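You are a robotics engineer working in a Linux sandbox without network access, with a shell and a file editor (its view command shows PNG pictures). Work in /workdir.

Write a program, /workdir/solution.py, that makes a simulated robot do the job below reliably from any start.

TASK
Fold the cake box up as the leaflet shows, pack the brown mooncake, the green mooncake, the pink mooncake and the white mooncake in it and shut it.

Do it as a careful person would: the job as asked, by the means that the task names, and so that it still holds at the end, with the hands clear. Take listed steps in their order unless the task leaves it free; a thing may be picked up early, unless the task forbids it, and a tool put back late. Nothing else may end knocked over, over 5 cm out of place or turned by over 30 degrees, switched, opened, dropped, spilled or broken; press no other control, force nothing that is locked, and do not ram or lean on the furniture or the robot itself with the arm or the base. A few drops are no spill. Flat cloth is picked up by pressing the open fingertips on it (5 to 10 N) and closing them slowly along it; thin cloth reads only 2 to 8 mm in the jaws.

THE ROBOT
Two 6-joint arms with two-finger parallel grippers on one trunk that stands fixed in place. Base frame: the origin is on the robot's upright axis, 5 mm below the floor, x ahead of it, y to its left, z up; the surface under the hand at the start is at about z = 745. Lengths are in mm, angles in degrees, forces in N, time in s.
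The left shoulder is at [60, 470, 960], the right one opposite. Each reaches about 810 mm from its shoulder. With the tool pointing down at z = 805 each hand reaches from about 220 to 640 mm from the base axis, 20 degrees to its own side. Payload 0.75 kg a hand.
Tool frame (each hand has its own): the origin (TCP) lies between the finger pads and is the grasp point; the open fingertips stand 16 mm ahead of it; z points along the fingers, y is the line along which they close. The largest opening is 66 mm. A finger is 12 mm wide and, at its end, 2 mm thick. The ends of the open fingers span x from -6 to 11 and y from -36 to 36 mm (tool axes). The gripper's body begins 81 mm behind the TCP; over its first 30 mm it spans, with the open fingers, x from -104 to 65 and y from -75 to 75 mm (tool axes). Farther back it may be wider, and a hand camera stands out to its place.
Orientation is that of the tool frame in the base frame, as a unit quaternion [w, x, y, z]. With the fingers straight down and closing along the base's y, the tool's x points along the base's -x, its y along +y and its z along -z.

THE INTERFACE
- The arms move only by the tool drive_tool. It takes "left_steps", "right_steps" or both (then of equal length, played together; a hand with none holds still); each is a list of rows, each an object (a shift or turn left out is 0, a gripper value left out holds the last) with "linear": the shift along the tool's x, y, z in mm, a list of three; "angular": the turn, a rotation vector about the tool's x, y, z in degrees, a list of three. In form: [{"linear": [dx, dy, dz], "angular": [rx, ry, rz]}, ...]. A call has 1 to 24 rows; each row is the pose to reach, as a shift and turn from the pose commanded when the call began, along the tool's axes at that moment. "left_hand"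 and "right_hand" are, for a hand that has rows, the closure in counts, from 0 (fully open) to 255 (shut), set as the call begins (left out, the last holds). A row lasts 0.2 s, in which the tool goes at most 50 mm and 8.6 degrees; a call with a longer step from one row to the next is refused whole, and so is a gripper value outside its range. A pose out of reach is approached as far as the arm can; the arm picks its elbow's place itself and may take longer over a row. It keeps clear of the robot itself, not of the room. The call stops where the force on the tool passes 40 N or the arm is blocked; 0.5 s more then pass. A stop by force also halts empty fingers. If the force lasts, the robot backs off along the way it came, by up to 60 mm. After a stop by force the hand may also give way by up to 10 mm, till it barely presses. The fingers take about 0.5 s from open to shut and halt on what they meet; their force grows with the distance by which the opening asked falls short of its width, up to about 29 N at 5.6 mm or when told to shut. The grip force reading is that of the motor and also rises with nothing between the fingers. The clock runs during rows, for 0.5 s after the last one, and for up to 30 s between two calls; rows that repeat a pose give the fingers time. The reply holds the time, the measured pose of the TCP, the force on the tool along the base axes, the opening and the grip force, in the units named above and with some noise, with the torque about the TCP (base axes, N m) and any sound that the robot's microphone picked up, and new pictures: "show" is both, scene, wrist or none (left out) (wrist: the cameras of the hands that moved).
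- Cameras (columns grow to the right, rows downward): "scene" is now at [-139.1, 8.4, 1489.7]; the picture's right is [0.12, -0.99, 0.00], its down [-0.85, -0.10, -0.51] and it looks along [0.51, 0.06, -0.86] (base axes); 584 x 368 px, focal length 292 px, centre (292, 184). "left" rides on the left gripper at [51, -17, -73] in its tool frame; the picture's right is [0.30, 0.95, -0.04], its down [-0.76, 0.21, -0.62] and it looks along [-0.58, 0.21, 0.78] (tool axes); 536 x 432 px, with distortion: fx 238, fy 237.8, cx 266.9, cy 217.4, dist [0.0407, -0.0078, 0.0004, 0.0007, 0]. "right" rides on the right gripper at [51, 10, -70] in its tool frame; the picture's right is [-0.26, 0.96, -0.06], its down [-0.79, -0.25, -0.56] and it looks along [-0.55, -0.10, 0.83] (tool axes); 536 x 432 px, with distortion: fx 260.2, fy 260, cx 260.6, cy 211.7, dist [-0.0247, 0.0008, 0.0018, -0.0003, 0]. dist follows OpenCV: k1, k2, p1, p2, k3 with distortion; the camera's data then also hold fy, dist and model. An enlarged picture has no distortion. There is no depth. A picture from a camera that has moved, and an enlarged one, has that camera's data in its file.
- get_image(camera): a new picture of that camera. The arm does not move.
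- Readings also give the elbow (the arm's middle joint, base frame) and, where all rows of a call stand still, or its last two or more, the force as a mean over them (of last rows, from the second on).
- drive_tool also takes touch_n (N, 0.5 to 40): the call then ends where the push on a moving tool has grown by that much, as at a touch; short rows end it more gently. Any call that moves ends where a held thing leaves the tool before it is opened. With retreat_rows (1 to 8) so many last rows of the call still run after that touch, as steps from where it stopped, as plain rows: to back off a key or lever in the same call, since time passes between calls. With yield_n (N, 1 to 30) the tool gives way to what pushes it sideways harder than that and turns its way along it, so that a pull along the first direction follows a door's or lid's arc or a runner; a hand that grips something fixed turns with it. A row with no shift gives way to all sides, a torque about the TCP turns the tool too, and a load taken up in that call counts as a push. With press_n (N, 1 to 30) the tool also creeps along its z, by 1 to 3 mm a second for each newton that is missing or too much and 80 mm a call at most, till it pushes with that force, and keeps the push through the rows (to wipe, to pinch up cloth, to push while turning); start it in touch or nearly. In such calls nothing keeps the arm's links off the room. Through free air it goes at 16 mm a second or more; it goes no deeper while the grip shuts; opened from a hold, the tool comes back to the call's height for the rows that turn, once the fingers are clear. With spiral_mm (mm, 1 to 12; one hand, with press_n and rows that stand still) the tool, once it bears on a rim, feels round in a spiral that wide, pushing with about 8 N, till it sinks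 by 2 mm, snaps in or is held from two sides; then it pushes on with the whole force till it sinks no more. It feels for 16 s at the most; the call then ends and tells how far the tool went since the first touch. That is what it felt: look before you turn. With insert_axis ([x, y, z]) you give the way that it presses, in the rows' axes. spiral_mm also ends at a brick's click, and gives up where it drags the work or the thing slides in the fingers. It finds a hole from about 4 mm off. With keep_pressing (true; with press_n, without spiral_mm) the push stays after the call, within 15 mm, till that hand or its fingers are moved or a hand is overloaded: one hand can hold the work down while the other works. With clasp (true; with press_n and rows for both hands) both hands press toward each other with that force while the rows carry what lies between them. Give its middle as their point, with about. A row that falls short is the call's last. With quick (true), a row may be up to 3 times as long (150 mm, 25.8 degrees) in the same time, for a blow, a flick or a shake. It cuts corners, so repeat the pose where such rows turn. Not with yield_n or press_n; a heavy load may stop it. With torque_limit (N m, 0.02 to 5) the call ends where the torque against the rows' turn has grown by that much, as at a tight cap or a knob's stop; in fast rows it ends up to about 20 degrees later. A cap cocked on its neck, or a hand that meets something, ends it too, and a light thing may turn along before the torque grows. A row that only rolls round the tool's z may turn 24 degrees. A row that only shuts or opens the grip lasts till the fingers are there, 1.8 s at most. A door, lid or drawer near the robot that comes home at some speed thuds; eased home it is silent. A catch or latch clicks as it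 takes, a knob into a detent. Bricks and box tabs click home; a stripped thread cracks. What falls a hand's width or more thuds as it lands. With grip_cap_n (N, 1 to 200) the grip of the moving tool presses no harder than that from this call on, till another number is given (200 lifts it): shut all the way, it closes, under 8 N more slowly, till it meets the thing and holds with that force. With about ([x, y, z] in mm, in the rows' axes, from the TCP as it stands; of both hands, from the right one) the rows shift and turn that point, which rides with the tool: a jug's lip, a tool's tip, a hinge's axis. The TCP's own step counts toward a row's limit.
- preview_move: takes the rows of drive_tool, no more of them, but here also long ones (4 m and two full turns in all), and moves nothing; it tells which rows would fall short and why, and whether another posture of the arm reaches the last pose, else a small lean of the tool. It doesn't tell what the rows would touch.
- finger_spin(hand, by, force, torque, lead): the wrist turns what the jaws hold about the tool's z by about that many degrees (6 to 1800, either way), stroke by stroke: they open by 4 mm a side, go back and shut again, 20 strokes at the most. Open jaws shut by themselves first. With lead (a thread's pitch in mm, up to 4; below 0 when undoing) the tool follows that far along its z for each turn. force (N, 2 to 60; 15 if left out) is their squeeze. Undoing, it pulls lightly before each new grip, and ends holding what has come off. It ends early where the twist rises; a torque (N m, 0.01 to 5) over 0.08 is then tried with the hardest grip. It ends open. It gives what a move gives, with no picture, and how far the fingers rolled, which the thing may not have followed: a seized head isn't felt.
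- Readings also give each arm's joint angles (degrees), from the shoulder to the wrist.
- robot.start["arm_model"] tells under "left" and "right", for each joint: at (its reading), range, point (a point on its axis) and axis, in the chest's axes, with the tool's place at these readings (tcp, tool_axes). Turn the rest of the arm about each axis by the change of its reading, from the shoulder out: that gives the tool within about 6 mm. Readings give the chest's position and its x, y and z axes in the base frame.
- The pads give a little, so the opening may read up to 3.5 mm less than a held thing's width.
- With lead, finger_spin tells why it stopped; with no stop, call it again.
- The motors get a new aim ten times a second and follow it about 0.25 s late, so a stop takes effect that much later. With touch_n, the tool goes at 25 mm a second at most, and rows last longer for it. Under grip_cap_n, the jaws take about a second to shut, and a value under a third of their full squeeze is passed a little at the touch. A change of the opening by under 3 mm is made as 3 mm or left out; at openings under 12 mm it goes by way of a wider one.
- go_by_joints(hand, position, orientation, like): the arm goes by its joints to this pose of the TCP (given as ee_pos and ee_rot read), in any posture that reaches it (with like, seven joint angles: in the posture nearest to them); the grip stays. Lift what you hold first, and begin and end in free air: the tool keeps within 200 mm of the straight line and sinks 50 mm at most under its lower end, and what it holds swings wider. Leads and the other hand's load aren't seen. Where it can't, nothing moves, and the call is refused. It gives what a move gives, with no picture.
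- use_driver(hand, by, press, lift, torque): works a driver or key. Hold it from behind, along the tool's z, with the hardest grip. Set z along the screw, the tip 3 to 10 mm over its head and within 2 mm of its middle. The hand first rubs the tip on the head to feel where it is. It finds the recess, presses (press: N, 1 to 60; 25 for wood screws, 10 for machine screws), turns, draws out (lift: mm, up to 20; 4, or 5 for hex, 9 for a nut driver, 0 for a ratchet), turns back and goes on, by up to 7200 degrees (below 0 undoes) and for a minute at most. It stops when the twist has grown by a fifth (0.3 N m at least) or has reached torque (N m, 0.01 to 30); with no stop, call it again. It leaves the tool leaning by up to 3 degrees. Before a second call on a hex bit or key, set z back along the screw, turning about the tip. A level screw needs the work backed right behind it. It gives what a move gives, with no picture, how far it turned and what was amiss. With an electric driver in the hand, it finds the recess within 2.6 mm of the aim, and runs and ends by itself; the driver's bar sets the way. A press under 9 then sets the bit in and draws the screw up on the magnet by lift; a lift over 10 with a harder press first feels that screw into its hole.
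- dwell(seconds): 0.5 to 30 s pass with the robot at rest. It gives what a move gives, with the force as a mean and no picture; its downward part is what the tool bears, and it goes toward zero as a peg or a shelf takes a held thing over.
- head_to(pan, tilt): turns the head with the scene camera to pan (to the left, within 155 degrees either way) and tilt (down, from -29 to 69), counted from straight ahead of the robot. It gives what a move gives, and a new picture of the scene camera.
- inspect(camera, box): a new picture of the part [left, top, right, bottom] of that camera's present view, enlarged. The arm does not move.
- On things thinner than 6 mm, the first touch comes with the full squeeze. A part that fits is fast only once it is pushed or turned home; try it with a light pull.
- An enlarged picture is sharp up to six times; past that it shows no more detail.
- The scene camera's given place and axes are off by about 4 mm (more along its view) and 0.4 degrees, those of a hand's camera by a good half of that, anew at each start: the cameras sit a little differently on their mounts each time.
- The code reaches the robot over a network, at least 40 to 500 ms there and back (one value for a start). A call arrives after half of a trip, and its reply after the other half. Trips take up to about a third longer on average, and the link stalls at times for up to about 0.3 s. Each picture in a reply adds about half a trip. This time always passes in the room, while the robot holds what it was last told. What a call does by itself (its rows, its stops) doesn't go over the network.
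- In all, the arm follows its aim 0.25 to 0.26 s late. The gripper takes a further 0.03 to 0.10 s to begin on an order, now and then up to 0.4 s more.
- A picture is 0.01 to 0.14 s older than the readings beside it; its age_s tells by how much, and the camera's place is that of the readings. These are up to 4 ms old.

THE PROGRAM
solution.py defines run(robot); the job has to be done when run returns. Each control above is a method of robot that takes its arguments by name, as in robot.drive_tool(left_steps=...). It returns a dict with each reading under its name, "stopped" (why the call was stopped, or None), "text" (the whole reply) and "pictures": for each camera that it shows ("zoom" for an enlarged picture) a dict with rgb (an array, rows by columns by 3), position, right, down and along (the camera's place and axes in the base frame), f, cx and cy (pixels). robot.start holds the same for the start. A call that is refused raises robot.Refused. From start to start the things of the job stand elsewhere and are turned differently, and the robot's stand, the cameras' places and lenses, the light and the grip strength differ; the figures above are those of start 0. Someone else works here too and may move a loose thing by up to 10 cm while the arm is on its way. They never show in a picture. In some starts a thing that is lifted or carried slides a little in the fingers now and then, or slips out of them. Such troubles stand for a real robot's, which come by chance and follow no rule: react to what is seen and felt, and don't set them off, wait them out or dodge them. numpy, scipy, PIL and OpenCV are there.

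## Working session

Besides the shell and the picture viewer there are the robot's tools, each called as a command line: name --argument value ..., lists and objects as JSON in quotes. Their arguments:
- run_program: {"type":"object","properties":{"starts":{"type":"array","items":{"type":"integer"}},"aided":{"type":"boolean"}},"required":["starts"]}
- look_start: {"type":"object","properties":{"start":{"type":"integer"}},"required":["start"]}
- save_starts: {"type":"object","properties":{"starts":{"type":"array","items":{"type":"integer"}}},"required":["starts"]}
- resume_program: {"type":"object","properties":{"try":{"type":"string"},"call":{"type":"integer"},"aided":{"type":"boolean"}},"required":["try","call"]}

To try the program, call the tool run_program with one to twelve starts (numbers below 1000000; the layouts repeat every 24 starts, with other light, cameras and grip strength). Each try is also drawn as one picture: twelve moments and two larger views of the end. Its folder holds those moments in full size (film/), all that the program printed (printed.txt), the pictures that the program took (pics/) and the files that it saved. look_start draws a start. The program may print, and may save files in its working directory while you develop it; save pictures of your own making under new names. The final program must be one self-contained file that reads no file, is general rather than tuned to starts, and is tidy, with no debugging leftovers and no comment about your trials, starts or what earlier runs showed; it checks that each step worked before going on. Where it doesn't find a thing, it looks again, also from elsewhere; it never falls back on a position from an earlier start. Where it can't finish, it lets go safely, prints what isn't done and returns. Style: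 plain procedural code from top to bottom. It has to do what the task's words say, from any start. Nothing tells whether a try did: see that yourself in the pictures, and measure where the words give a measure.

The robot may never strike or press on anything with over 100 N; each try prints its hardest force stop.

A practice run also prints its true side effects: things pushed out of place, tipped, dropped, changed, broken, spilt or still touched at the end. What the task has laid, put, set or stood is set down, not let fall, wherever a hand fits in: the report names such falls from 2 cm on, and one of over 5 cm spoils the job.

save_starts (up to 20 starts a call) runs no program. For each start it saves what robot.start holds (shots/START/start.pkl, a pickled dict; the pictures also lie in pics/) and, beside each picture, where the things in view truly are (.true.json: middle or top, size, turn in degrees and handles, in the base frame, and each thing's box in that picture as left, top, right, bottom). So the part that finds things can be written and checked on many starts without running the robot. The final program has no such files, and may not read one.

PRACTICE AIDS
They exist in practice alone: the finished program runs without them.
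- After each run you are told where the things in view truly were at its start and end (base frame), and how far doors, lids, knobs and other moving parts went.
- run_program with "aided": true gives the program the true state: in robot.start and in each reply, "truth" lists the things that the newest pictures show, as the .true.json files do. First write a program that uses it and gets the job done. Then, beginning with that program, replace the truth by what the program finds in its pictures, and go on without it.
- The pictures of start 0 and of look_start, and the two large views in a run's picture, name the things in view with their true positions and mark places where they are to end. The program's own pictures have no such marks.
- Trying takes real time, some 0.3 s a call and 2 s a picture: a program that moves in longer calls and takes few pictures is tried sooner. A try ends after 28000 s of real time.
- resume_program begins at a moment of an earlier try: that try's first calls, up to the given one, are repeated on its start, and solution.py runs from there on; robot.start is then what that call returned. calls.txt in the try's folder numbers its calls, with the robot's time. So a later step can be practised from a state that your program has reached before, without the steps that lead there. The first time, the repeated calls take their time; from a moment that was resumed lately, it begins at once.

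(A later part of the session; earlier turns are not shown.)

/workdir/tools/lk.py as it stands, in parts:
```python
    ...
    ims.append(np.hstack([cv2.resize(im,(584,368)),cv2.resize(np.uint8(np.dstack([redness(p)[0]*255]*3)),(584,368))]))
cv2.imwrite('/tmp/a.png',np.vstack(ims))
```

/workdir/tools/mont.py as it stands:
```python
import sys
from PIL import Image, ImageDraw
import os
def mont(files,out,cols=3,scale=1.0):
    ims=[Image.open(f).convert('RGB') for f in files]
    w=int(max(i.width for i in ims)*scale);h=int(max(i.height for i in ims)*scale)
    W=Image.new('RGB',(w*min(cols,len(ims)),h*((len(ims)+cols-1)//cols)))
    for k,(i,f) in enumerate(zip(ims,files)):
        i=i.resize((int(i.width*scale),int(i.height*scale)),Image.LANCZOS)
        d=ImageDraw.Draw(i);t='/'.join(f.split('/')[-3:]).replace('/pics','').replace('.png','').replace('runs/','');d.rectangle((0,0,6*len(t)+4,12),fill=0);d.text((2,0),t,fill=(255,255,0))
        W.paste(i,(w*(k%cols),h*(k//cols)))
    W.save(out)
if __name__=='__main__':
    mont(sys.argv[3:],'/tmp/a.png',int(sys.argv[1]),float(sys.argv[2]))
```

View /workdir/runs/074_start54/film.png

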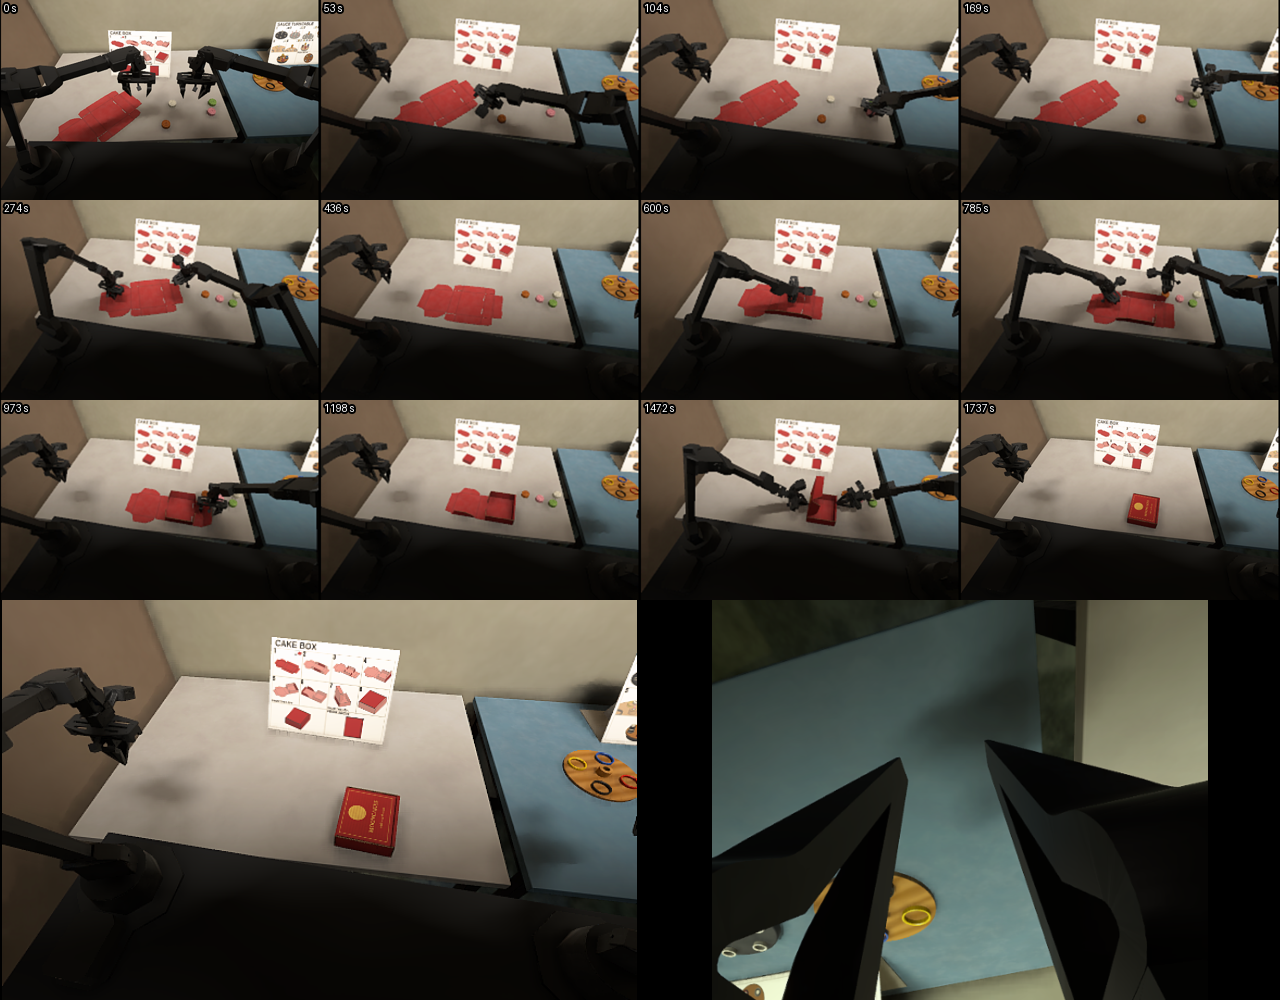

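run_program --starts '[1008,1010,1016,1020,1021,1022,1023,1028,1029,1031]'

```text
start 1008: the program ran to its end; ended at 1673 s after 861 calls; force stops 0; side effects: none; picture: runs/075_start1008/film.png
truly, at the start (base frame, mm): cake box middle [538.0, 267.0, 747.0], turned -20.0 degrees; brown mooncake middle [523.0, -210.0, 759.0], turned -67.0 degrees; cake box inside top [538.0, 269.0, 748.0], turned -20.0 degrees; green mooncake middle [382.0, 49.0, 759.0], turned -173.0 degrees; pink mooncake middle [393.0, -256.0, 759.0], turned -83.0 degrees; white mooncake middle [564.0, 18.0, 759.0], turned 136.0 degrees; cake box left front ear middle [397.0, 210.0, 747.0], turned to -0.0 degrees (shut 90.0, open 0.0); cake box wall top middle [492.0, 144.0, 747.0], turned to -0.0 degrees (shut 90.0, open 0.0); cake box inner wall middle [483.0, 118.0, 747.0], turned to -0.0 degrees (shut 90.0, open 0.0); cake box front wall middle [502.0, 171.0, 747.0], turned to -0.0 degrees (shut 90.0, open 0.0); cake box left side middle [432.0, 306.0, 747.0], turned to -0.0 degrees (shut 90.0, open 0.0); cake box right front ear middle [607.0, 133.0, 747.0], turned to -0.0 degrees (shut 90.0, open 0.0); cake box left back ear middle [467.0, 401.0, 747.0], turned to 0.0 degrees (shut 90.0, open 0.0); cake box back wall middle [573.0, 363.0, 747.0], turned to -0.0 degrees (shut 90.0, open 0.0); cake box right side middle [643.0, 229.0, 747.0], turned to -0.0 degrees (shut 90.0, open 0.0); cake box right back ear middle [678.0, 324.0, 747.0], turned to 0.0 degrees (shut 90.0, open 0.0)
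truly, at the end (base frame, mm): cake box middle [438.0, -31.0, 747.0], turned -2.0 degrees
truly, parts that move: cake box left front ear turns from 90 (shut) to 0 (open) degrees: -0 at the start, -26.5 to 148.1 on the way, 89.6 at the end; cake box wall top turns from 90 (shut) to 0 (open) degrees: -0 at the start, -0.1 to 84.5 on the way, 82.5 at the end; cake box inner wall turns from 90 (shut) to 0 (open) degrees: -0 at the start, -0 to 119.5 on the way, 96.6 at the end; cake box front wall turns from 90 (shut) to 0 (open) degrees: -0 at the start, -5.9 to 92.3 on the way, 89.5 at the end; cake box left side turns from 90 (shut) to 0 (open) degrees: -0 at the start, -0 to 145.9 on the way, 89 at the end; cake box right front ear turns from 90 (shut) to 0 (open) degrees: -0 at the start, -10.1 to 148.2 on the way, 89.6 at the end; cake box left back ear turns from 90 (shut) to 0 (open) degrees: 0 at the start, -26.4 to 147.9 on the way, 89.6 at the end; cake box back wall turns from 90 (shut) to 0 (open) degrees: -0 at the start, -4.6 to 90.5 on the way, 87.6 at the end
The box is folded, packed and shut.

start 1010: the program ran to its end; ended at 1646 s after 875 calls; force stops 0; side effects: none; picture: runs/075_start1010/film.png
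truly, at the start (base frame, mm): cake box middle [381.0, 364.0, 745.0], turned -17.0 degrees; brown mooncake middle [579.0, 55.0, 758.0], turned -123.0 degrees; cake box inside top [382.0, 366.0, 747.0], turned -17.0 degrees; green mooncake middle [510.0, 165.0, 758.0], turned -58.0 degrees; pink mooncake middle [605.0, -133.0, 758.0], turned 92.0 degrees; white mooncake middle [420.0, 26.0, 758.0], turned 105.0 degrees; cake box right side middle [489.0, 332.0, 745.0], turned to -0.0 degrees (shut 90.0, open 0.0); cake box front wall middle [352.0, 266.0, 745.0], turned to -0.0 degrees (shut 90.0, open 0.0); cake box right front ear middle [459.0, 234.0, 745.0], turned to -0.0 degrees (shut 90.0, open 0.0); cake box back wall middle [411.0, 462.0, 745.0], turned to -0.0 degrees (shut 90.0, open 0.0); cake box right back ear middle [518.0, 429.0, 745.0], turned to 0.0 degrees (shut 90.0, open 0.0); cake box wall top middle [343.0, 239.0, 745.0], turned to -0.0 degrees (shut 90.0, open 0.0); cake box inner wall middle [335.0, 211.0, 745.0], turned to -0.0 degrees (shut 90.0, open 0.0); cake box left side middle [274.0, 397.0, 745.0], turned to -0.0 degrees (shut 90.0, open 0.0); cake box left front ear middle [244.0, 298.0, 745.0], turned to -0.0 degrees (shut 90.0, open 0.0); cake box left back ear middle [303.0, 494.0, 745.0], turned to 0.0 degrees (shut 90.0, open 0.0)
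truly, at the end (base frame, mm): cake box middle [378.0, -26.0, 745.0], turned -4.0 degrees
truly, parts that move: cake box right side turns from 90 (shut) to 0 (open) degrees: -0 at the start, -0 to 141 on the way, 89.4 at the end; cake box front wall turns from 90 (shut) to 0 (open) degrees: -0 at the start, -3.1 to 92.4 on the way, 89.5 at the end; cake box right front ear turns from 90 (shut) to 0 (open) degrees: -0 at the start, -13.3 to 147.5 on the way, 89.6 at the end; cake box back wall turns from 90 (shut) to 0 (open) degrees: -0 at the start, -2.5 to 90.5 on the way, 87.7 at the end; cake box right back ear turns from 90 (shut) to 0 (open) degrees: 0 at the start, -13.3 to 148.5 on the way, 90.6 at the end; cake box wall top turns from 90 (shut) to 0 (open) degrees: -0 at the start, -0.1 to 84.3 on the way, 81.9 at the end; cake box inner wall turns from 90 (shut) to 0 (open) degrees: -0 at the start, -0.1 to 124.1 on the way, 97.2 at the end; cake box left side turns from 90 (shut) to 0 (open) degrees: -0 at the start, -0 to 149.3 on the way, 89 at the end
The box is folded, packed and shut.

start 1016: the program ran to its end; ended at 1840 s after 910 calls; force stops 2, the hardest at 48 N; side effects: none; picture: runs/075_start1016/film.png
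truly, at the start (base frame, mm): cake box middle [490.0, 354.0, 737.0], turned 23.0 degrees; brown mooncake middle [445.0, 134.0, 748.0], turned 106.0 degrees; cake box inside top [489.0, 355.0, 738.0], turned 23.0 degrees; green mooncake middle [389.0, 42.0, 748.0], turned -179.0 degrees; pink mooncake middle [512.0, 0.0, 748.0], turned 134.0 degrees; white mooncake middle [312.0, 213.0, 748.0], turned 155.0 degrees; cake box left lid wing middle [318.0, 502.0, 737.0], turned to 0.0 degrees (shut 90.0, open 0.0); cake box left back ear middle [347.0, 405.0, 737.0], turned to 0.0 degrees (shut 90.0, open 0.0); cake box lid middle [413.0, 538.0, 737.0], turned to 0.0 degrees (shut 90.0, open 0.0); cake box back wall middle [450.0, 448.0, 737.0], turned to -0.0 degrees (shut 90.0, open 0.0); cake box left side middle [386.0, 311.0, 737.0], turned to -0.0 degrees (shut 90.0, open 0.0); cake box lid flap middle [378.0, 623.0, 737.0], turned to 0.0 degrees (shut 90.0, open 0.0); cake box left front ear middle [426.0, 216.0, 737.0], turned to -0.0 degrees (shut 90.0, open 0.0); cake box right lid wing middle [506.0, 579.0, 737.0], turned to 0.0 degrees (shut 90.0, open 0.0); cake box right back ear middle [554.0, 491.0, 737.0], turned to 0.0 degrees (shut 90.0, open 0.0); cake box right side middle [593.0, 397.0, 737.0], turned to -0.0 degrees (shut 90.0, open 0.0)
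truly, at the end (base frame, mm): cake box middle [340.0, -20.0, 737.0], turned 0.0 degrees; brown mooncake middle [647.0, -29.0, 748.0], turned 129.0 degrees; cake box inside top [340.0, -18.0, 738.0], turned 0.0 degrees; green mooncake middle [372.0, 16.0, 751.0], turned -176.0 degrees; pink mooncake middle [307.0, 17.0, 751.0], turned 174.0 degrees; white mooncake middle [373.0, -47.0, 751.0], turned -158.0 degrees; cake box lid flap middle [342.0, 206.0, 877.0], turned to 61.1 degrees (shut 90.0, open 0.0); cake box lid middle [342.0, 153.0, 812.0], turned to -0.2 degrees (shut 90.0, open 0.0); cake box left lid wing middle [259.0, 144.0, 829.0], turned to 88.1 degrees (shut 90.0, open 0.0)
truly, parts that move: cake box left lid wing turns from 90 (shut) to 0 (open) degrees: 0 at the start, 0 to 153.1 on the way, 88.1 at the end; cake box left back ear turns from 90 (shut) to 0 (open) degrees: 0 at the start, -21.7 to 148.4 on the way, 84.8 at the end; cake box lid turns from 90 (shut) to 0 (open) degrees: 0 at the start, -0.2 to 14.5 on the way, -0.2 at the end; cake box back wall turns from 90 (shut) to 0 (open) degrees: -0 at the start, -1.6 to 90.5 on the way, 38 at the end; cake box left side turns from 90 (shut) to 0 (open) degrees: -0 at the start, -0 to 144.1 on the way, 89 at the end; cake box lid flap turns from 90 (shut) to 0 (open) degrees: 0 at the start, 0 to 110.5 on the way, 61.1 at the end; cake box left front ear turns from 90 (shut) to 0 (open) degrees: -0 at the start, -21.7 to 147.6 on the way, 89.6 at the end; cake box right lid wing turns from 90 (shut) to 0 (open) degrees: 0 at the start, 0 to 150.6 on the way, 87 at the end
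Stopped: the brown mooncake doesn't get in. Not done: packing the mooncakes, shutting the lid.

start 1020: the program ran to its end; ended at 1863 s after 889 calls; force stops 0; side effects: none; picture: runs/075_start1020/film.png
truly, at the start (base frame, mm): cake box middle [416.0, 22.0, 751.0], turned 14.0 degrees; brown mooncake middle [438.0, -201.0, 764.0], turned 20.0 degrees; cake box inside top [416.0, 24.0, 752.0], turned 14.0 degrees; green mooncake middle [343.0, -290.0, 764.0], turned -156.0 degrees; pink mooncake middle [315.0, -201.0, 764.0], turned 108.0 degrees; white mooncake middle [564.0, -297.0, 764.0], turned 137.0 degrees; cake box left side middle [308.0, -5.0, 751.0], turned to 0.0 degrees (shut 90.0, open 0.0); cake box left back ear middle [283.0, 94.0, 751.0], turned to 0.0 degrees (shut 90.0, open 0.0); cake box back wall middle [391.0, 121.0, 751.0], turned to -0.0 degrees (shut 90.0, open 0.0); cake box left front ear middle [333.0, -105.0, 751.0], turned to -0.0 degrees (shut 90.0, open 0.0); cake box front wall middle [441.0, -77.0, 751.0], turned to -0.0 degrees (shut 90.0, open 0.0); cake box wall top middle [449.0, -105.0, 751.0], turned to -0.0 degrees (shut 90.0, open 0.0); cake box right side middle [525.0, 50.0, 751.0], turned to -0.0 degrees (shut 90.0, open 0.0); cake box inner wall middle [455.0, -132.0, 751.0], turned to -0.0 degrees (shut 90.0, open 0.0); cake box left lid wing middle [268.0, 194.0, 751.0], turned to 0.0 degrees (shut 90.0, open 0.0); cake box right back ear middle [500.0, 148.0, 751.0], turned to 0.0 degrees (shut 90.0, open 0.0)
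truly, at the end (base frame, mm): cake box middle [384.0, -27.0, 751.0], turned -3.0 degrees
truly, parts that move: cake box left side turns from 90 (shut) to 0 (open) degrees: 0 at the start, 0 to 144.4 on the way, 88.9 at the end; cake box left back ear turns from 90 (shut) to 0 (open) degrees: 0 at the start, -22.5 to 147.9 on the way, 89.6 at the end; cake box back wall turns from 90 (shut) to 0 (open) degrees: -0 at the start, -2.2 to 90.5 on the way, 89.5 at the end; cake box left front ear turns from 90 (shut) to 0 (open) degrees: -0 at the start, -22.5 to 148 on the way, 89.6 at the end; cake box front wall turns from 90 (shut) to 0 (open) degrees: -0 at the start, -2.5 to 91.3 on the way, 89.5 at the end; cake box wall top turns from 90 (shut) to 0 (open) degrees: -0 at the start, -0.1 to 84 on the way, 81.2 at the end; cake box right side turns from 90 (shut) to 0 (open) degrees: -0 at the start, -0 to 140.9 on the way, 89.3 at the end; cake box inner wall turns from 90 (shut) to 0 (open) degrees: -0 at the start, -0 to 124 on the way, 97.9 at the end
The box is folded, packed and shut.

start 1021: the program ran to its end; ended at 1784 s after 775 calls; force stops 0; side effects: none; picture: runs/075_start1021/film.png
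truly, at the start (base frame, mm): cake box middle [433.0, 76.0, 742.0], turned 20.0 degrees; brown mooncake middle [263.0, -230.0, 755.0], turned 6.0 degrees; cake box inside top [433.0, 77.0, 744.0], turned 20.0 degrees; green mooncake middle [437.0, -327.0, 755.0], turned -60.0 degrees; pink mooncake middle [557.0, -183.0, 755.0], turned 54.0 degrees; white mooncake middle [360.0, -149.0, 755.0], turned 117.0 degrees; cake box left side middle [328.0, 37.0, 742.0], turned to -0.0 degrees (shut 90.0, open 0.0); cake box left back ear middle [293.0, 133.0, 742.0], turned to 0.0 degrees (shut 90.0, open 0.0); cake box left front ear middle [363.0, -59.0, 742.0], turned to -0.0 degrees (shut 90.0, open 0.0); cake box back wall middle [398.0, 172.0, 742.0], turned to -0.0 degrees (shut 90.0, open 0.0); cake box front wall middle [468.0, -20.0, 742.0], turned to -0.0 degrees (shut 90.0, open 0.0); cake box left lid wing middle [269.0, 231.0, 742.0], turned to 0.0 degrees (shut 90.0, open 0.0); cake box wall top middle [478.0, -48.0, 742.0], turned to -0.0 degrees (shut 90.0, open 0.0); cake box inner wall middle [488.0, -74.0, 742.0], turned to -0.0 degrees (shut 90.0, open 0.0); cake box lid middle [365.0, 263.0, 742.0], turned to 0.0 degrees (shut 90.0, open 0.0); cake box right side middle [539.0, 114.0, 742.0], turned to -0.0 degrees (shut 90.0, open 0.0)
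truly, at the end (base frame, mm): cake box middle [376.0, -26.0, 742.0], turned -4.0 degrees
truly, parts that move: cake box left side turns from 90 (shut) to 0 (open) degrees: -0 at the start, -0 to 144 on the way, 89.1 at the end; cake box left back ear turns from 90 (shut) to 0 (open) degrees: 0 at the start, -21.4 to 148.5 on the way, 89.9 at the end; cake box left front ear turns from 90 (shut) to 0 (open) degrees: -0 at the start, -21.4 to 147.5 on the way, 89.6 at the end; cake box back wall turns from 90 (shut) to 0 (open) degrees: -0 at the start, -2.1 to 90.5 on the way, 88.2 at the end; cake box front wall turns from 90 (shut) to 0 (open) degrees: -0 at the start, -3.4 to 92.3 on the way, 89.4 at the end; cake box left lid wing turns from 90 (shut) to 0 (open) degrees: 0 at the start, 0 to 152.4 on the way, 88.3 at the end; cake box wall top turns from 90 (shut) to 0 (open) degrees: -0 at the start, -0.1 to 87.3 on the way, 85.9 at the end; cake box inner wall turns from 90 (shut) to 0 (open) degrees: -0 at the start, -0 to 112.7 on the way, 93.3 at the end
The box is folded, packed and shut.

start 1022: the program ran to its end; ended at 1641 s after 862 calls; force stops 0; side effects: none; picture: runs/075_start1022/film.png
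truly, at the start (base frame, mm): cake box middle [425.0, 167.0, 751.0], turned 21.0 degrees; brown mooncake middle [301.0, -47.0, 762.0], turned -23.0 degrees; cake box inside top [425.0, 169.0, 752.0], turned 21.0 degrees; green mooncake middle [405.0, -322.0, 762.0], turned 106.0 degrees; pink mooncake middle [591.0, -75.0, 762.0], turned -75.0 degrees; white mooncake middle [378.0, -120.0, 762.0], turned 135.0 degrees; cake box left side middle [321.0, 126.0, 751.0], turned to -0.0 degrees (shut 90.0, open 0.0); cake box left back ear middle [284.0, 221.0, 751.0], turned to 0.0 degrees (shut 90.0, open 0.0); cake box left front ear middle [358.0, 31.0, 751.0], turned to -0.0 degrees (shut 90.0, open 0.0); cake box back wall middle [388.0, 262.0, 751.0], turned to -0.0 degrees (shut 90.0, open 0.0); cake box front wall middle [462.0, 72.0, 751.0], turned to -0.0 degrees (shut 90.0, open 0.0); cake box inner wall middle [483.0, 18.0, 751.0], turned to -0.0 degrees (shut 90.0, open 0.0); cake box wall top middle [473.0, 45.0, 751.0], turned to -0.0 degrees (shut 90.0, open 0.0); cake box left lid wing middle [257.0, 319.0, 751.0], turned to 0.0 degrees (shut 90.0, open 0.0); cake box lid middle [353.0, 353.0, 751.0], turned to 0.0 degrees (shut 90.0, open 0.0); cake box right side middle [530.0, 208.0, 751.0], turned to -0.0 degrees (shut 90.0, open 0.0)
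truly, at the end (base frame, mm): cake box middle [373.0, -29.0, 751.0], turned -4.0 degrees
truly, parts that move: cake box left side turns from 90 (shut) to 0 (open) degrees: -0 at the start, -0 to 142.5 on the way, 88.9 at the end; cake box left back ear turns from 90 (shut) to 0 (open) degrees: 0 at the start, -17.2 to 148.4 on the way, 90.3 at the end; cake box left front ear turns from 90 (shut) to 0 (open) degrees: -0 at the start, -17.2 to 147.6 on the way, 89.6 at the end; cake box back wall turns from 90 (shut) to 0 (open) degrees: -0 at the start, -2.5 to 90.5 on the way, 87.6 at the end; cake box front wall turns from 90 (shut) to 0 (open) degrees: -0 at the start, -1.2 to 91.8 on the way, 89.5 at the end; cake box inner wall turns from 90 (shut) to 0 (open) degrees: -0 at the start, -0 to 132.9 on the way, 97 at the end; cake box wall top turns from 90 (shut) to 0 (open) degrees: -0 at the start, -0.1 to 85 on the way, 82.1 at the end; cake box left lid wing turns from 90 (shut) to 0 (open) degrees: 0 at the start, 0 to 153.6 on the way, 88.5 at the end
The box is folded, packed and shut.

start 1023: the program ran to its end; ended at 1780 s after 847 calls; force stops 0; side effects: none; picture: runs/075_start1023/film.png
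truly, at the start (base frame, mm): cake box middle [444.0, 25.0, 749.0], turned 21.0 degrees; brown mooncake middle [698.0, -157.0, 761.0], turned 177.0 degrees; cake box inside top [444.0, 26.0, 750.0], turned 21.0 degrees; green mooncake middle [399.0, -168.0, 761.0], turned -173.0 degrees; pink mooncake middle [290.0, -156.0, 761.0], turned -60.0 degrees; white mooncake middle [472.0, -299.0, 761.0], turned 55.0 degrees; cake box left back ear middle [303.0, 79.0, 749.0], turned to 0.0 degrees (shut 90.0, open 0.0); cake box left side middle [340.0, -16.0, 749.0], turned to -0.0 degrees (shut 90.0, open 0.0); cake box back wall middle [407.0, 120.0, 749.0], turned to -0.0 degrees (shut 90.0, open 0.0); cake box left lid wing middle [276.0, 177.0, 749.0], turned to 0.0 degrees (shut 90.0, open 0.0); cake box left front ear middle [377.0, -111.0, 749.0], turned to -0.0 degrees (shut 90.0, open 0.0); cake box lid middle [372.0, 210.0, 749.0], turned to 0.0 degrees (shut 90.0, open 0.0); cake box front wall middle [481.0, -70.0, 749.0], turned to -0.0 degrees (shut 90.0, open 0.0); cake box inner wall middle [502.0, -124.0, 749.0], turned to -0.0 degrees (shut 90.0, open 0.0); cake box right back ear middle [511.0, 160.0, 749.0], turned to 0.0 degrees (shut 90.0, open 0.0); cake box right side middle [549.0, 66.0, 749.0], turned to -0.0 degrees (shut 90.0, open 0.0)
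truly, at the end (base frame, mm): cake box middle [382.0, -32.0, 749.0], turned -3.0 degrees
truly, parts that move: cake box left back ear turns from 90 (shut) to 0 (open) degrees: 0 at the start, -15.5 to 148.1 on the way, 90.4 at the end; cake box left side turns from 90 (shut) to 0 (open) degrees: -0 at the start, -0 to 141.9 on the way, 88.8 at the end; cake box back wall turns from 90 (shut) to 0 (open) degrees: -0 at the start, -2.5 to 90.5 on the way, 88.2 at the end; cake box left lid wing turns from 90 (shut) to 0 (open) degrees: 0 at the start, 0 to 151.9 on the way, 87.9 at the end; cake box left front ear turns from 90 (shut) to 0 (open) degrees: -0 at the start, -15.6 to 147.6 on the way, 89.6 at the end; cake box lid turns from 90 (shut) to 0 (open) degrees: 0 at the start, -0.7 to 93 on the way, 93 at the end; cake box front wall turns from 90 (shut) to 0 (open) degrees: -0 at the start, -1.4 to 91.9 on the way, 89.5 at the end; cake box inner wall turns from 90 (shut) to 0 (open) degrees: -0 at the start, -0 to 116.3 on the way, 98.1 at the end
The box is folded, packed and shut.

start 1028: the program ran to its end; ended at 1593 s after 803 calls; force stops 0; side effects: none; picture: runs/075_start1028/film.png
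truly, at the start (base frame, mm): cake box middle [416.0, 367.0, 735.0], turned 13.0 degrees; brown mooncake middle [439.0, -59.0, 745.0], turned -139.0 degrees; cake box inside top [415.0, 369.0, 736.0], turned 13.0 degrees; green mooncake middle [441.0, -172.0, 745.0], turned -77.0 degrees; pink mooncake middle [417.0, 59.0, 745.0], turned 44.0 degrees; white mooncake middle [554.0, -107.0, 745.0], turned -101.0 degrees; cake box left front ear middle [330.0, 242.0, 735.0], turned to -0.0 degrees (shut 90.0, open 0.0); cake box front wall middle [439.0, 267.0, 735.0], turned to -0.0 degrees (shut 90.0, open 0.0); cake box wall top middle [445.0, 239.0, 735.0], turned to -0.0 degrees (shut 90.0, open 0.0); cake box left side middle [306.0, 342.0, 735.0], turned to -0.0 degrees (shut 90.0, open 0.0); cake box inner wall middle [451.0, 212.0, 735.0], turned to -0.0 degrees (shut 90.0, open 0.0); cake box right front ear middle [548.0, 292.0, 735.0], turned to -0.0 degrees (shut 90.0, open 0.0); cake box left back ear middle [284.0, 441.0, 735.0], turned to 0.0 degrees (shut 90.0, open 0.0); cake box back wall middle [393.0, 467.0, 735.0], turned to -0.0 degrees (shut 90.0, open 0.0); cake box right side middle [525.0, 392.0, 735.0], turned to -0.0 degrees (shut 90.0, open 0.0); cake box right back ear middle [502.0, 491.0, 735.0], turned to 0.0 degrees (shut 90.0, open 0.0)
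truly, at the end (base frame, mm): cake box middle [375.0, -28.0, 735.0], turned -2.0 degrees
truly, parts that move: cake box left front ear turns from 90 (shut) to 0 (open) degrees: -0 at the start, -15.9 to 147.9 on the way, 89.6 at the end; cake box front wall turns from 90 (shut) to 0 (open) degrees: -0 at the start, -4 to 92.5 on the way, 89.5 at the end; cake box wall top turns from 90 (shut) to 0 (open) degrees: -0 at the start, -0.1 to 86.3 on the way, 84.5 at the end; cake box left side turns from 90 (shut) to 0 (open) degrees: -0 at the start, -0 to 141.9 on the way, 89 at the end; cake box inner wall turns from 90 (shut) to 0 (open) degrees: -0 at the start, -0 to 118.1 on the way, 94.6 at the end; cake box right front ear turns from 90 (shut) to 0 (open) degrees: -0 at the start, -12.6 to 148.3 on the way, 89.6 at the end; cake box left back ear turns from 90 (shut) to 0 (open) degrees: 0 at the start, -15.9 to 148.4 on the way, 89.5 at the end; cake box back wall turns from 90 (shut) to 0 (open) degrees: -0 at the start, -1.7 to 90.5 on the way, 88.8 at the end
The box is folded, packed and shut.

start 1029: the program ran to its end; ended at 1761 s after 810 calls; force stops 0; side effects: none; picture: runs/075_start1029/film.png
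truly, at the start (base frame, mm): cake box middle [377.0, 345.0, 734.0], turned -3.0 degrees; brown mooncake middle [471.0, 108.0, 747.0], turned -57.0 degrees; cake box inside top [377.0, 347.0, 736.0], turned -3.0 degrees; green mooncake middle [365.0, 22.0, 747.0], turned 164.0 degrees; pink mooncake middle [293.0, 4.0, 747.0], turned -21.0 degrees; white mooncake middle [530.0, 207.0, 747.0], turned 43.0 degrees; cake box front wall middle [372.0, 243.0, 734.0], turned to -0.0 degrees (shut 90.0, open 0.0); cake box left side middle [265.0, 350.0, 734.0], turned to -0.0 degrees (shut 90.0, open 0.0); cake box wall top middle [371.0, 214.0, 734.0], turned to -0.0 degrees (shut 90.0, open 0.0); cake box left front ear middle [261.0, 248.0, 734.0], turned to -0.0 degrees (shut 90.0, open 0.0); cake box inner wall middle [370.0, 186.0, 734.0], turned to -0.0 degrees (shut 90.0, open 0.0); cake box back wall middle [382.0, 447.0, 734.0], turned to -0.0 degrees (shut 90.0, open 0.0); cake box right side middle [489.0, 340.0, 734.0], turned to -0.0 degrees (shut 90.0, open 0.0); cake box right front ear middle [484.0, 237.0, 734.0], turned to -0.0 degrees (shut 90.0, open 0.0); cake box left back ear middle [270.0, 452.0, 734.0], turned to 0.0 degrees (shut 90.0, open 0.0); cake box right back ear middle [494.0, 441.0, 734.0], turned to 0.0 degrees (shut 90.0, open 0.0)
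truly, at the end (base frame, mm): cake box middle [379.0, -29.0, 734.0], turned -3.0 degrees
truly, parts that move: cake box front wall turns from 90 (shut) to 0 (open) degrees: -0 at the start, -3 to 92.2 on the way, 89.5 at the end; cake box left side turns from 90 (shut) to 0 (open) degrees: -0 at the start, -0 to 142.6 on the way, 88.9 at the end; cake box wall top turns from 90 (shut) to 0 (open) degrees: -0 at the start, -0.1 to 81.9 on the way, 80.4 at the end; cake box left front ear turns from 90 (shut) to 0 (open) degrees: -0 at the start, -17.6 to 148 on the way, 89.6 at the end; cake box inner wall turns from 90 (shut) to 0 (open) degrees: -0 at the start, -0 to 124.4 on the way, 98.7 at the end; cake box back wall turns from 90 (shut) to 0 (open) degrees: -0 at the start, -1.8 to 90.5 on the way, 88.5 at the end; cake box right side turns from 90 (shut) to 0 (open) degrees: -0 at the start, -0 to 140.6 on the way, 89.4 at the end; cake box right front ear turns from 90 (shut) to 0 (open) degrees: -0 at the start, -12.4 to 147.6 on the way, 89.6 at the end
The box is folded, packed and shut.

start 1031: the program ran to its end; ended at 1749 s after 901 calls; force stops 0; side effects: none; picture: runs/075_start1031/film.png
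truly, at the start (base frame, mm): cake box middle [488.0, 359.0, 735.0], turned 17.0 degrees; brown mooncake middle [404.0, -74.0, 746.0], turned -170.0 degrees; cake box inside top [487.0, 361.0, 736.0], turned 17.0 degrees; green mooncake middle [425.0, -173.0, 746.0], turned 155.0 degrees; pink mooncake middle [386.0, 68.0, 746.0], turned -88.0 degrees; white mooncake middle [509.0, 15.0, 746.0], turned -137.0 degrees; cake box left side middle [380.0, 326.0, 735.0], turned to -0.0 degrees (shut 90.0, open 0.0); cake box back wall middle [458.0, 457.0, 735.0], turned to -0.0 degrees (shut 90.0, open 0.0); cake box left back ear middle [351.0, 424.0, 735.0], turned to 0.0 degrees (shut 90.0, open 0.0); cake box front wall middle [517.0, 261.0, 735.0], turned to -0.0 degrees (shut 90.0, open 0.0); cake box left front ear middle [410.0, 228.0, 735.0], turned to -0.0 degrees (shut 90.0, open 0.0); cake box wall top middle [526.0, 234.0, 735.0], turned to -0.0 degrees (shut 90.0, open 0.0); cake box right side middle [595.0, 392.0, 735.0], turned to -0.0 degrees (shut 90.0, open 0.0); cake box right back ear middle [565.0, 489.0, 735.0], turned to 0.0 degrees (shut 90.0, open 0.0); cake box inner wall middle [534.0, 207.0, 735.0], turned to -0.0 degrees (shut 90.0, open 0.0); cake box lid middle [429.0, 550.0, 735.0], turned to 0.0 degrees (shut 90.0, open 0.0)
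truly, at the end (base frame, mm): cake box middle [375.0, -25.0, 735.0], turned -2.0 degrees
truly, parts that move: cake box left side turns from 90 (shut) to 0 (open) degrees: -0 at the start, -0 to 149.2 on the way, 89.1 at the end; cake box back wall turns from 90 (shut) to 0 (open) degrees: -0 at the start, -1.5 to 90.5 on the way, 89.4 at the end; cake box left back ear turns from 90 (shut) to 0 (open) degrees: 0 at the start, -38.7 to 148.2 on the way, 89.6 at the end; cake box front wall turns from 90 (shut) to 0 (open) degrees: -0 at the start, -2.3 to 92.1 on the way, 89.4 at the end; cake box left front ear turns from 90 (shut) to 0 (open) degrees: -0 at the start, -38.7 to 147.3 on the way, 89.6 at the end; cake box wall top turns from 90 (shut) to 0 (open) degrees: -0 at the start, -0.1 to 89.3 on the way, 86.1 at the end; cake box right side turns from 90 (shut) to 0 (open) degrees: -0 at the start, -0 to 141 on the way, 89.4 at the end; cake box right back ear turns from 90 (shut) to 0 (open) degrees: 0 at the start, -13.2 to 148.9 on the way, 89.6 at the end
The box is folded, packed and shut.
```

```bash
cd /workdir && cp solution.py dev/final_075.py && cat > tools/ends.py <<'E'
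"""ends.py RUN: for each try, the last survey picture before the lid and the last picture"""
import sys,glob,cv2,numpy as np
ims=[]
for d in sorted(glob.glob(f'/workdir/runs/{int(sys.argv[1]):03d}_start*')):
    z=sorted(glob.glob(d+'/pics/*_zoom.png'),key=lambda f:int(f.split('/')[-1].split('_')[0]))
    pair=[cv2.resize(cv2.imread(f),(365,230),interpolation=cv2.INTER_AREA) for f in (z[-5],z[-1])]
    cv2.putText(pair[0],d.split('start')[1],(5,20),0,.7,(255,255,0),2)
    ims.append(np.hstack(pair))
ims+=[ims[0]*0]*(len(ims)%2)
cv2.imwrite('/tmp/a.png',np.vstack([np.hstack(ims[i:i+2]) for i in range(0,len(ims),2)]))
E
python3 tools/ends.py 75; ls runs/075_start1016/pics | grep png | sort -n | tr '\n' ' ' | sed 's/.png//g; s/_zoom/z/g; s/_right/r/g; s/_left/l/g'; grep -v "drive_tool$\|inspect$\|go_by_joints$" runs/075_start1016/calls.txt | head
```

```text
000l 000r 000_scene 003_scene 004z 005l 006l 008l 009l 011l 012l 014l 015l 017l 018l 024r 026r 027r 028r 030r 031r 032r 034r 035r 036r 038r 043z 044z 046z 047z 048z 049z 051z 054r 068z 069z 070z 073r 086z 087z 089z 091l 105z 106z 107z 109l 122z 123z 124z 127r 139z 140z 141z 154z 175z 176z 197z 218z 219z 220l 221l 222l 224l 225l 226l 227l 228l 229l 230l 231l 235r 236r 237r 238r 239r 240r 241r 243r 244r 245r 246r 249z 291z 316z 359z 384z 386z 387z 388z 408z 409z 429z 445z 457z 476z 487z 491z 492z 493z 523z 542z 587z 614z 637z 638z 639z 640z 681z 706z 721z 770z 795z 840z 851z 863z 878z 879z 880z 881z 883r 894z 895z 896z 898r 902z 903z 904z 907r 918z 919z 920z 922r 933z 934z 935z 945z 946z 947z 948z 949z 960z 961z 962z 963z 973z 974z 975z 976z 3 5.3 s head_to
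805 1629.1 s dwell
```

View /tmp/a.png

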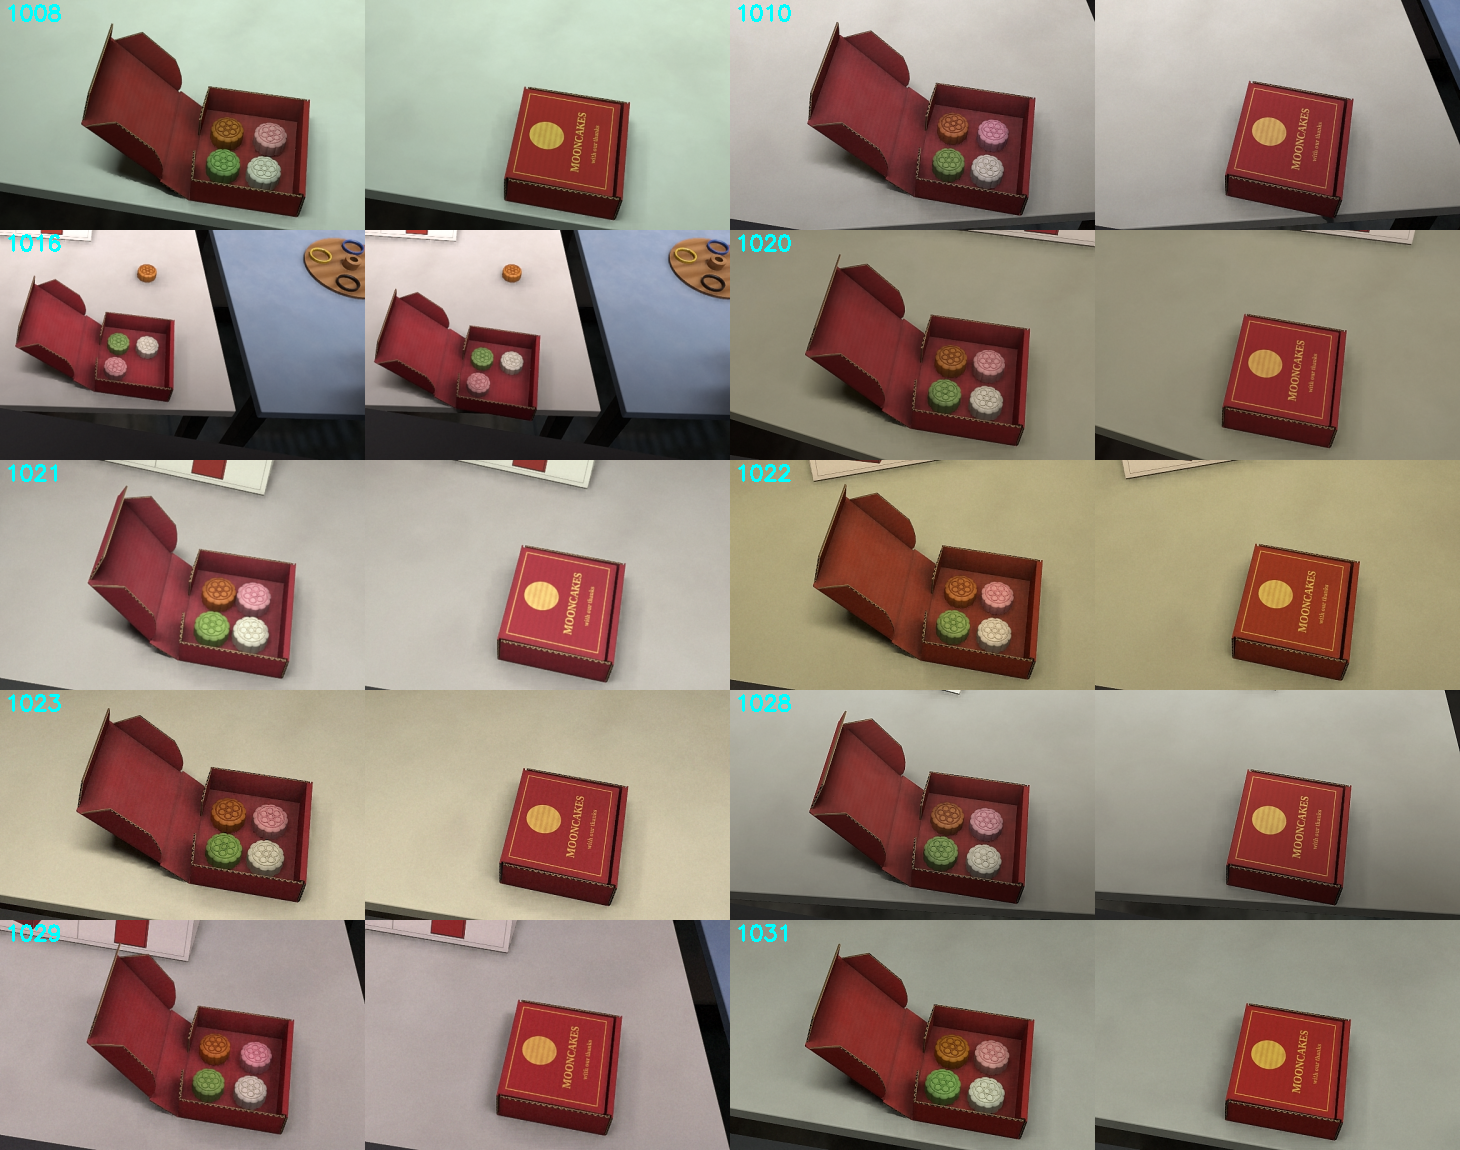

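```bash
cd /workdir && P=runs/075_start1016/pics; python3 tools/mont.py 3 0.7 $P/048_zoom.png $P/089_zoom.png $P/107_zoom.png $P/124_zoom.png $P/141_zoom.png $P/388_zoom.png $P/493_zoom.png $P/640_zoom.png $P/881_zoom.png
```

```text
(no output)
```

View /tmp/a.png

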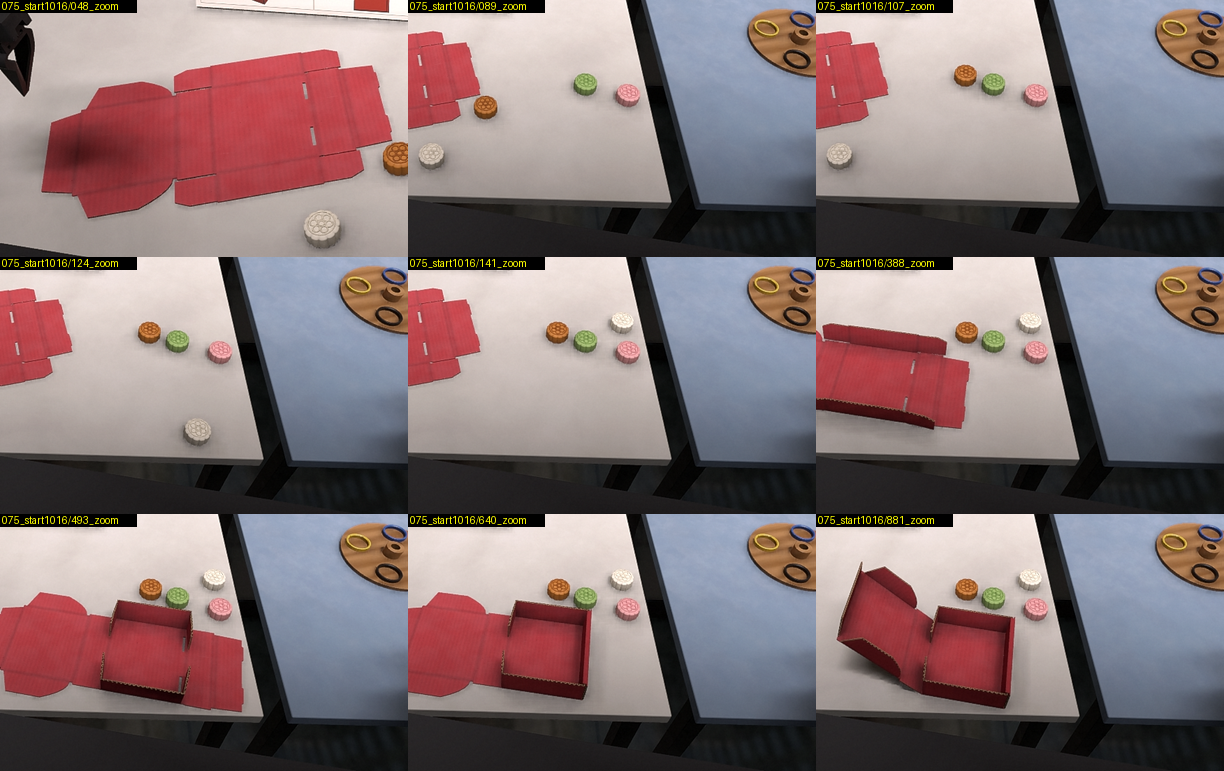

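```bash
cd /workdir && ls && ls -d */*1016* 2>/dev/null; D=$(ls -d */075*1016* | head -1); echo $D; ls $D; ls $D/pics | tail -60; cat $D/printed.txt; sed -n 875,912p $D/calls.txt | cut -c1-220
```

```text
dev
pics
runs
shots
solution.py
src
start0
tools
runs/075_start1016
runs/075_start1016
calls.txt
film
film.png
pics
printed.txt
solution.py
881_zoom.json
881_zoom.png
883_right.json
883_right.png
894_zoom.json
894_zoom.png
895_zoom.json
895_zoom.png
896_zoom.json
896_zoom.png
898_right.json
898_right.png
902_zoom.json
902_zoom.png
903_zoom.json
903_zoom.png
904_zoom.json
904_zoom.png
907_right.json
907_right.png
918_zoom.json
918_zoom.png
919_zoom.json
919_zoom.png
920_zoom.json
920_zoom.png
922_right.json
922_right.png
933_zoom.json
933_zoom.png
934_zoom.json
934_zoom.png
935_zoom.json
935_zoom.png
945_zoom.json
945_zoom.png
946_zoom.json
946_zoom.png
947_zoom.json
947_zoom.png
948_zoom.json
948_zoom.png
949_zoom.json
949_zoom.png
960_zoom.json
960_zoom.png
961_zoom.json
961_zoom.png
962_zoom.json
962_zoom.png
963_zoom.json
963_zoom.png
973_zoom.json
973_zoom.png
974_zoom.json
974_zoom.png
975_zoom.json
975_zoom.png
976_zoom.json
976_zoom.png
Stopped: the brown mooncake doesn't get in. Not done: packing the mooncakes, shutting the lid.
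875 1778.9 s drive_tool
876 1780.3 s drive_tool
877 1781.8 s drive_tool
878 1785.5 s drive_tool
879 1786.5 s go_by_joints
880 1786.7 s inspect
881 1787.7 s inspect
882 1788.8 s inspect
883 1789.1 s inspect
884 1791.9 s inspect
885 1796.5 s drive_tool
886 1798.0 s drive_tool
887 1800.3 s drive_tool
888 1802.6 s drive_tool
889 1804.8 s drive_tool
890 1806.2 s drive_tool
891 1807.7 s drive_tool
892 1811.5 s drive_tool
893 1812.4 s go_by_joints
894 1812.6 s inspect
895 1813.7 s inspect
896 1814.8 s inspect
897 1815.0 s inspect
898 1821.6 s drive_tool
899 1823.4 s drive_tool
900 1825.7 s drive_tool
901 1828.1 s drive_tool
902 1829.6 s drive_tool
903 1830.9 s drive_tool
904 1832.4 s drive_tool
905 1836.2 s drive_tool
906 1837.1 s go_by_joints
907 1837.3 s inspect
908 1838.5 s inspect
909 1839.5 s inspect
910 1839.8 s inspect
```

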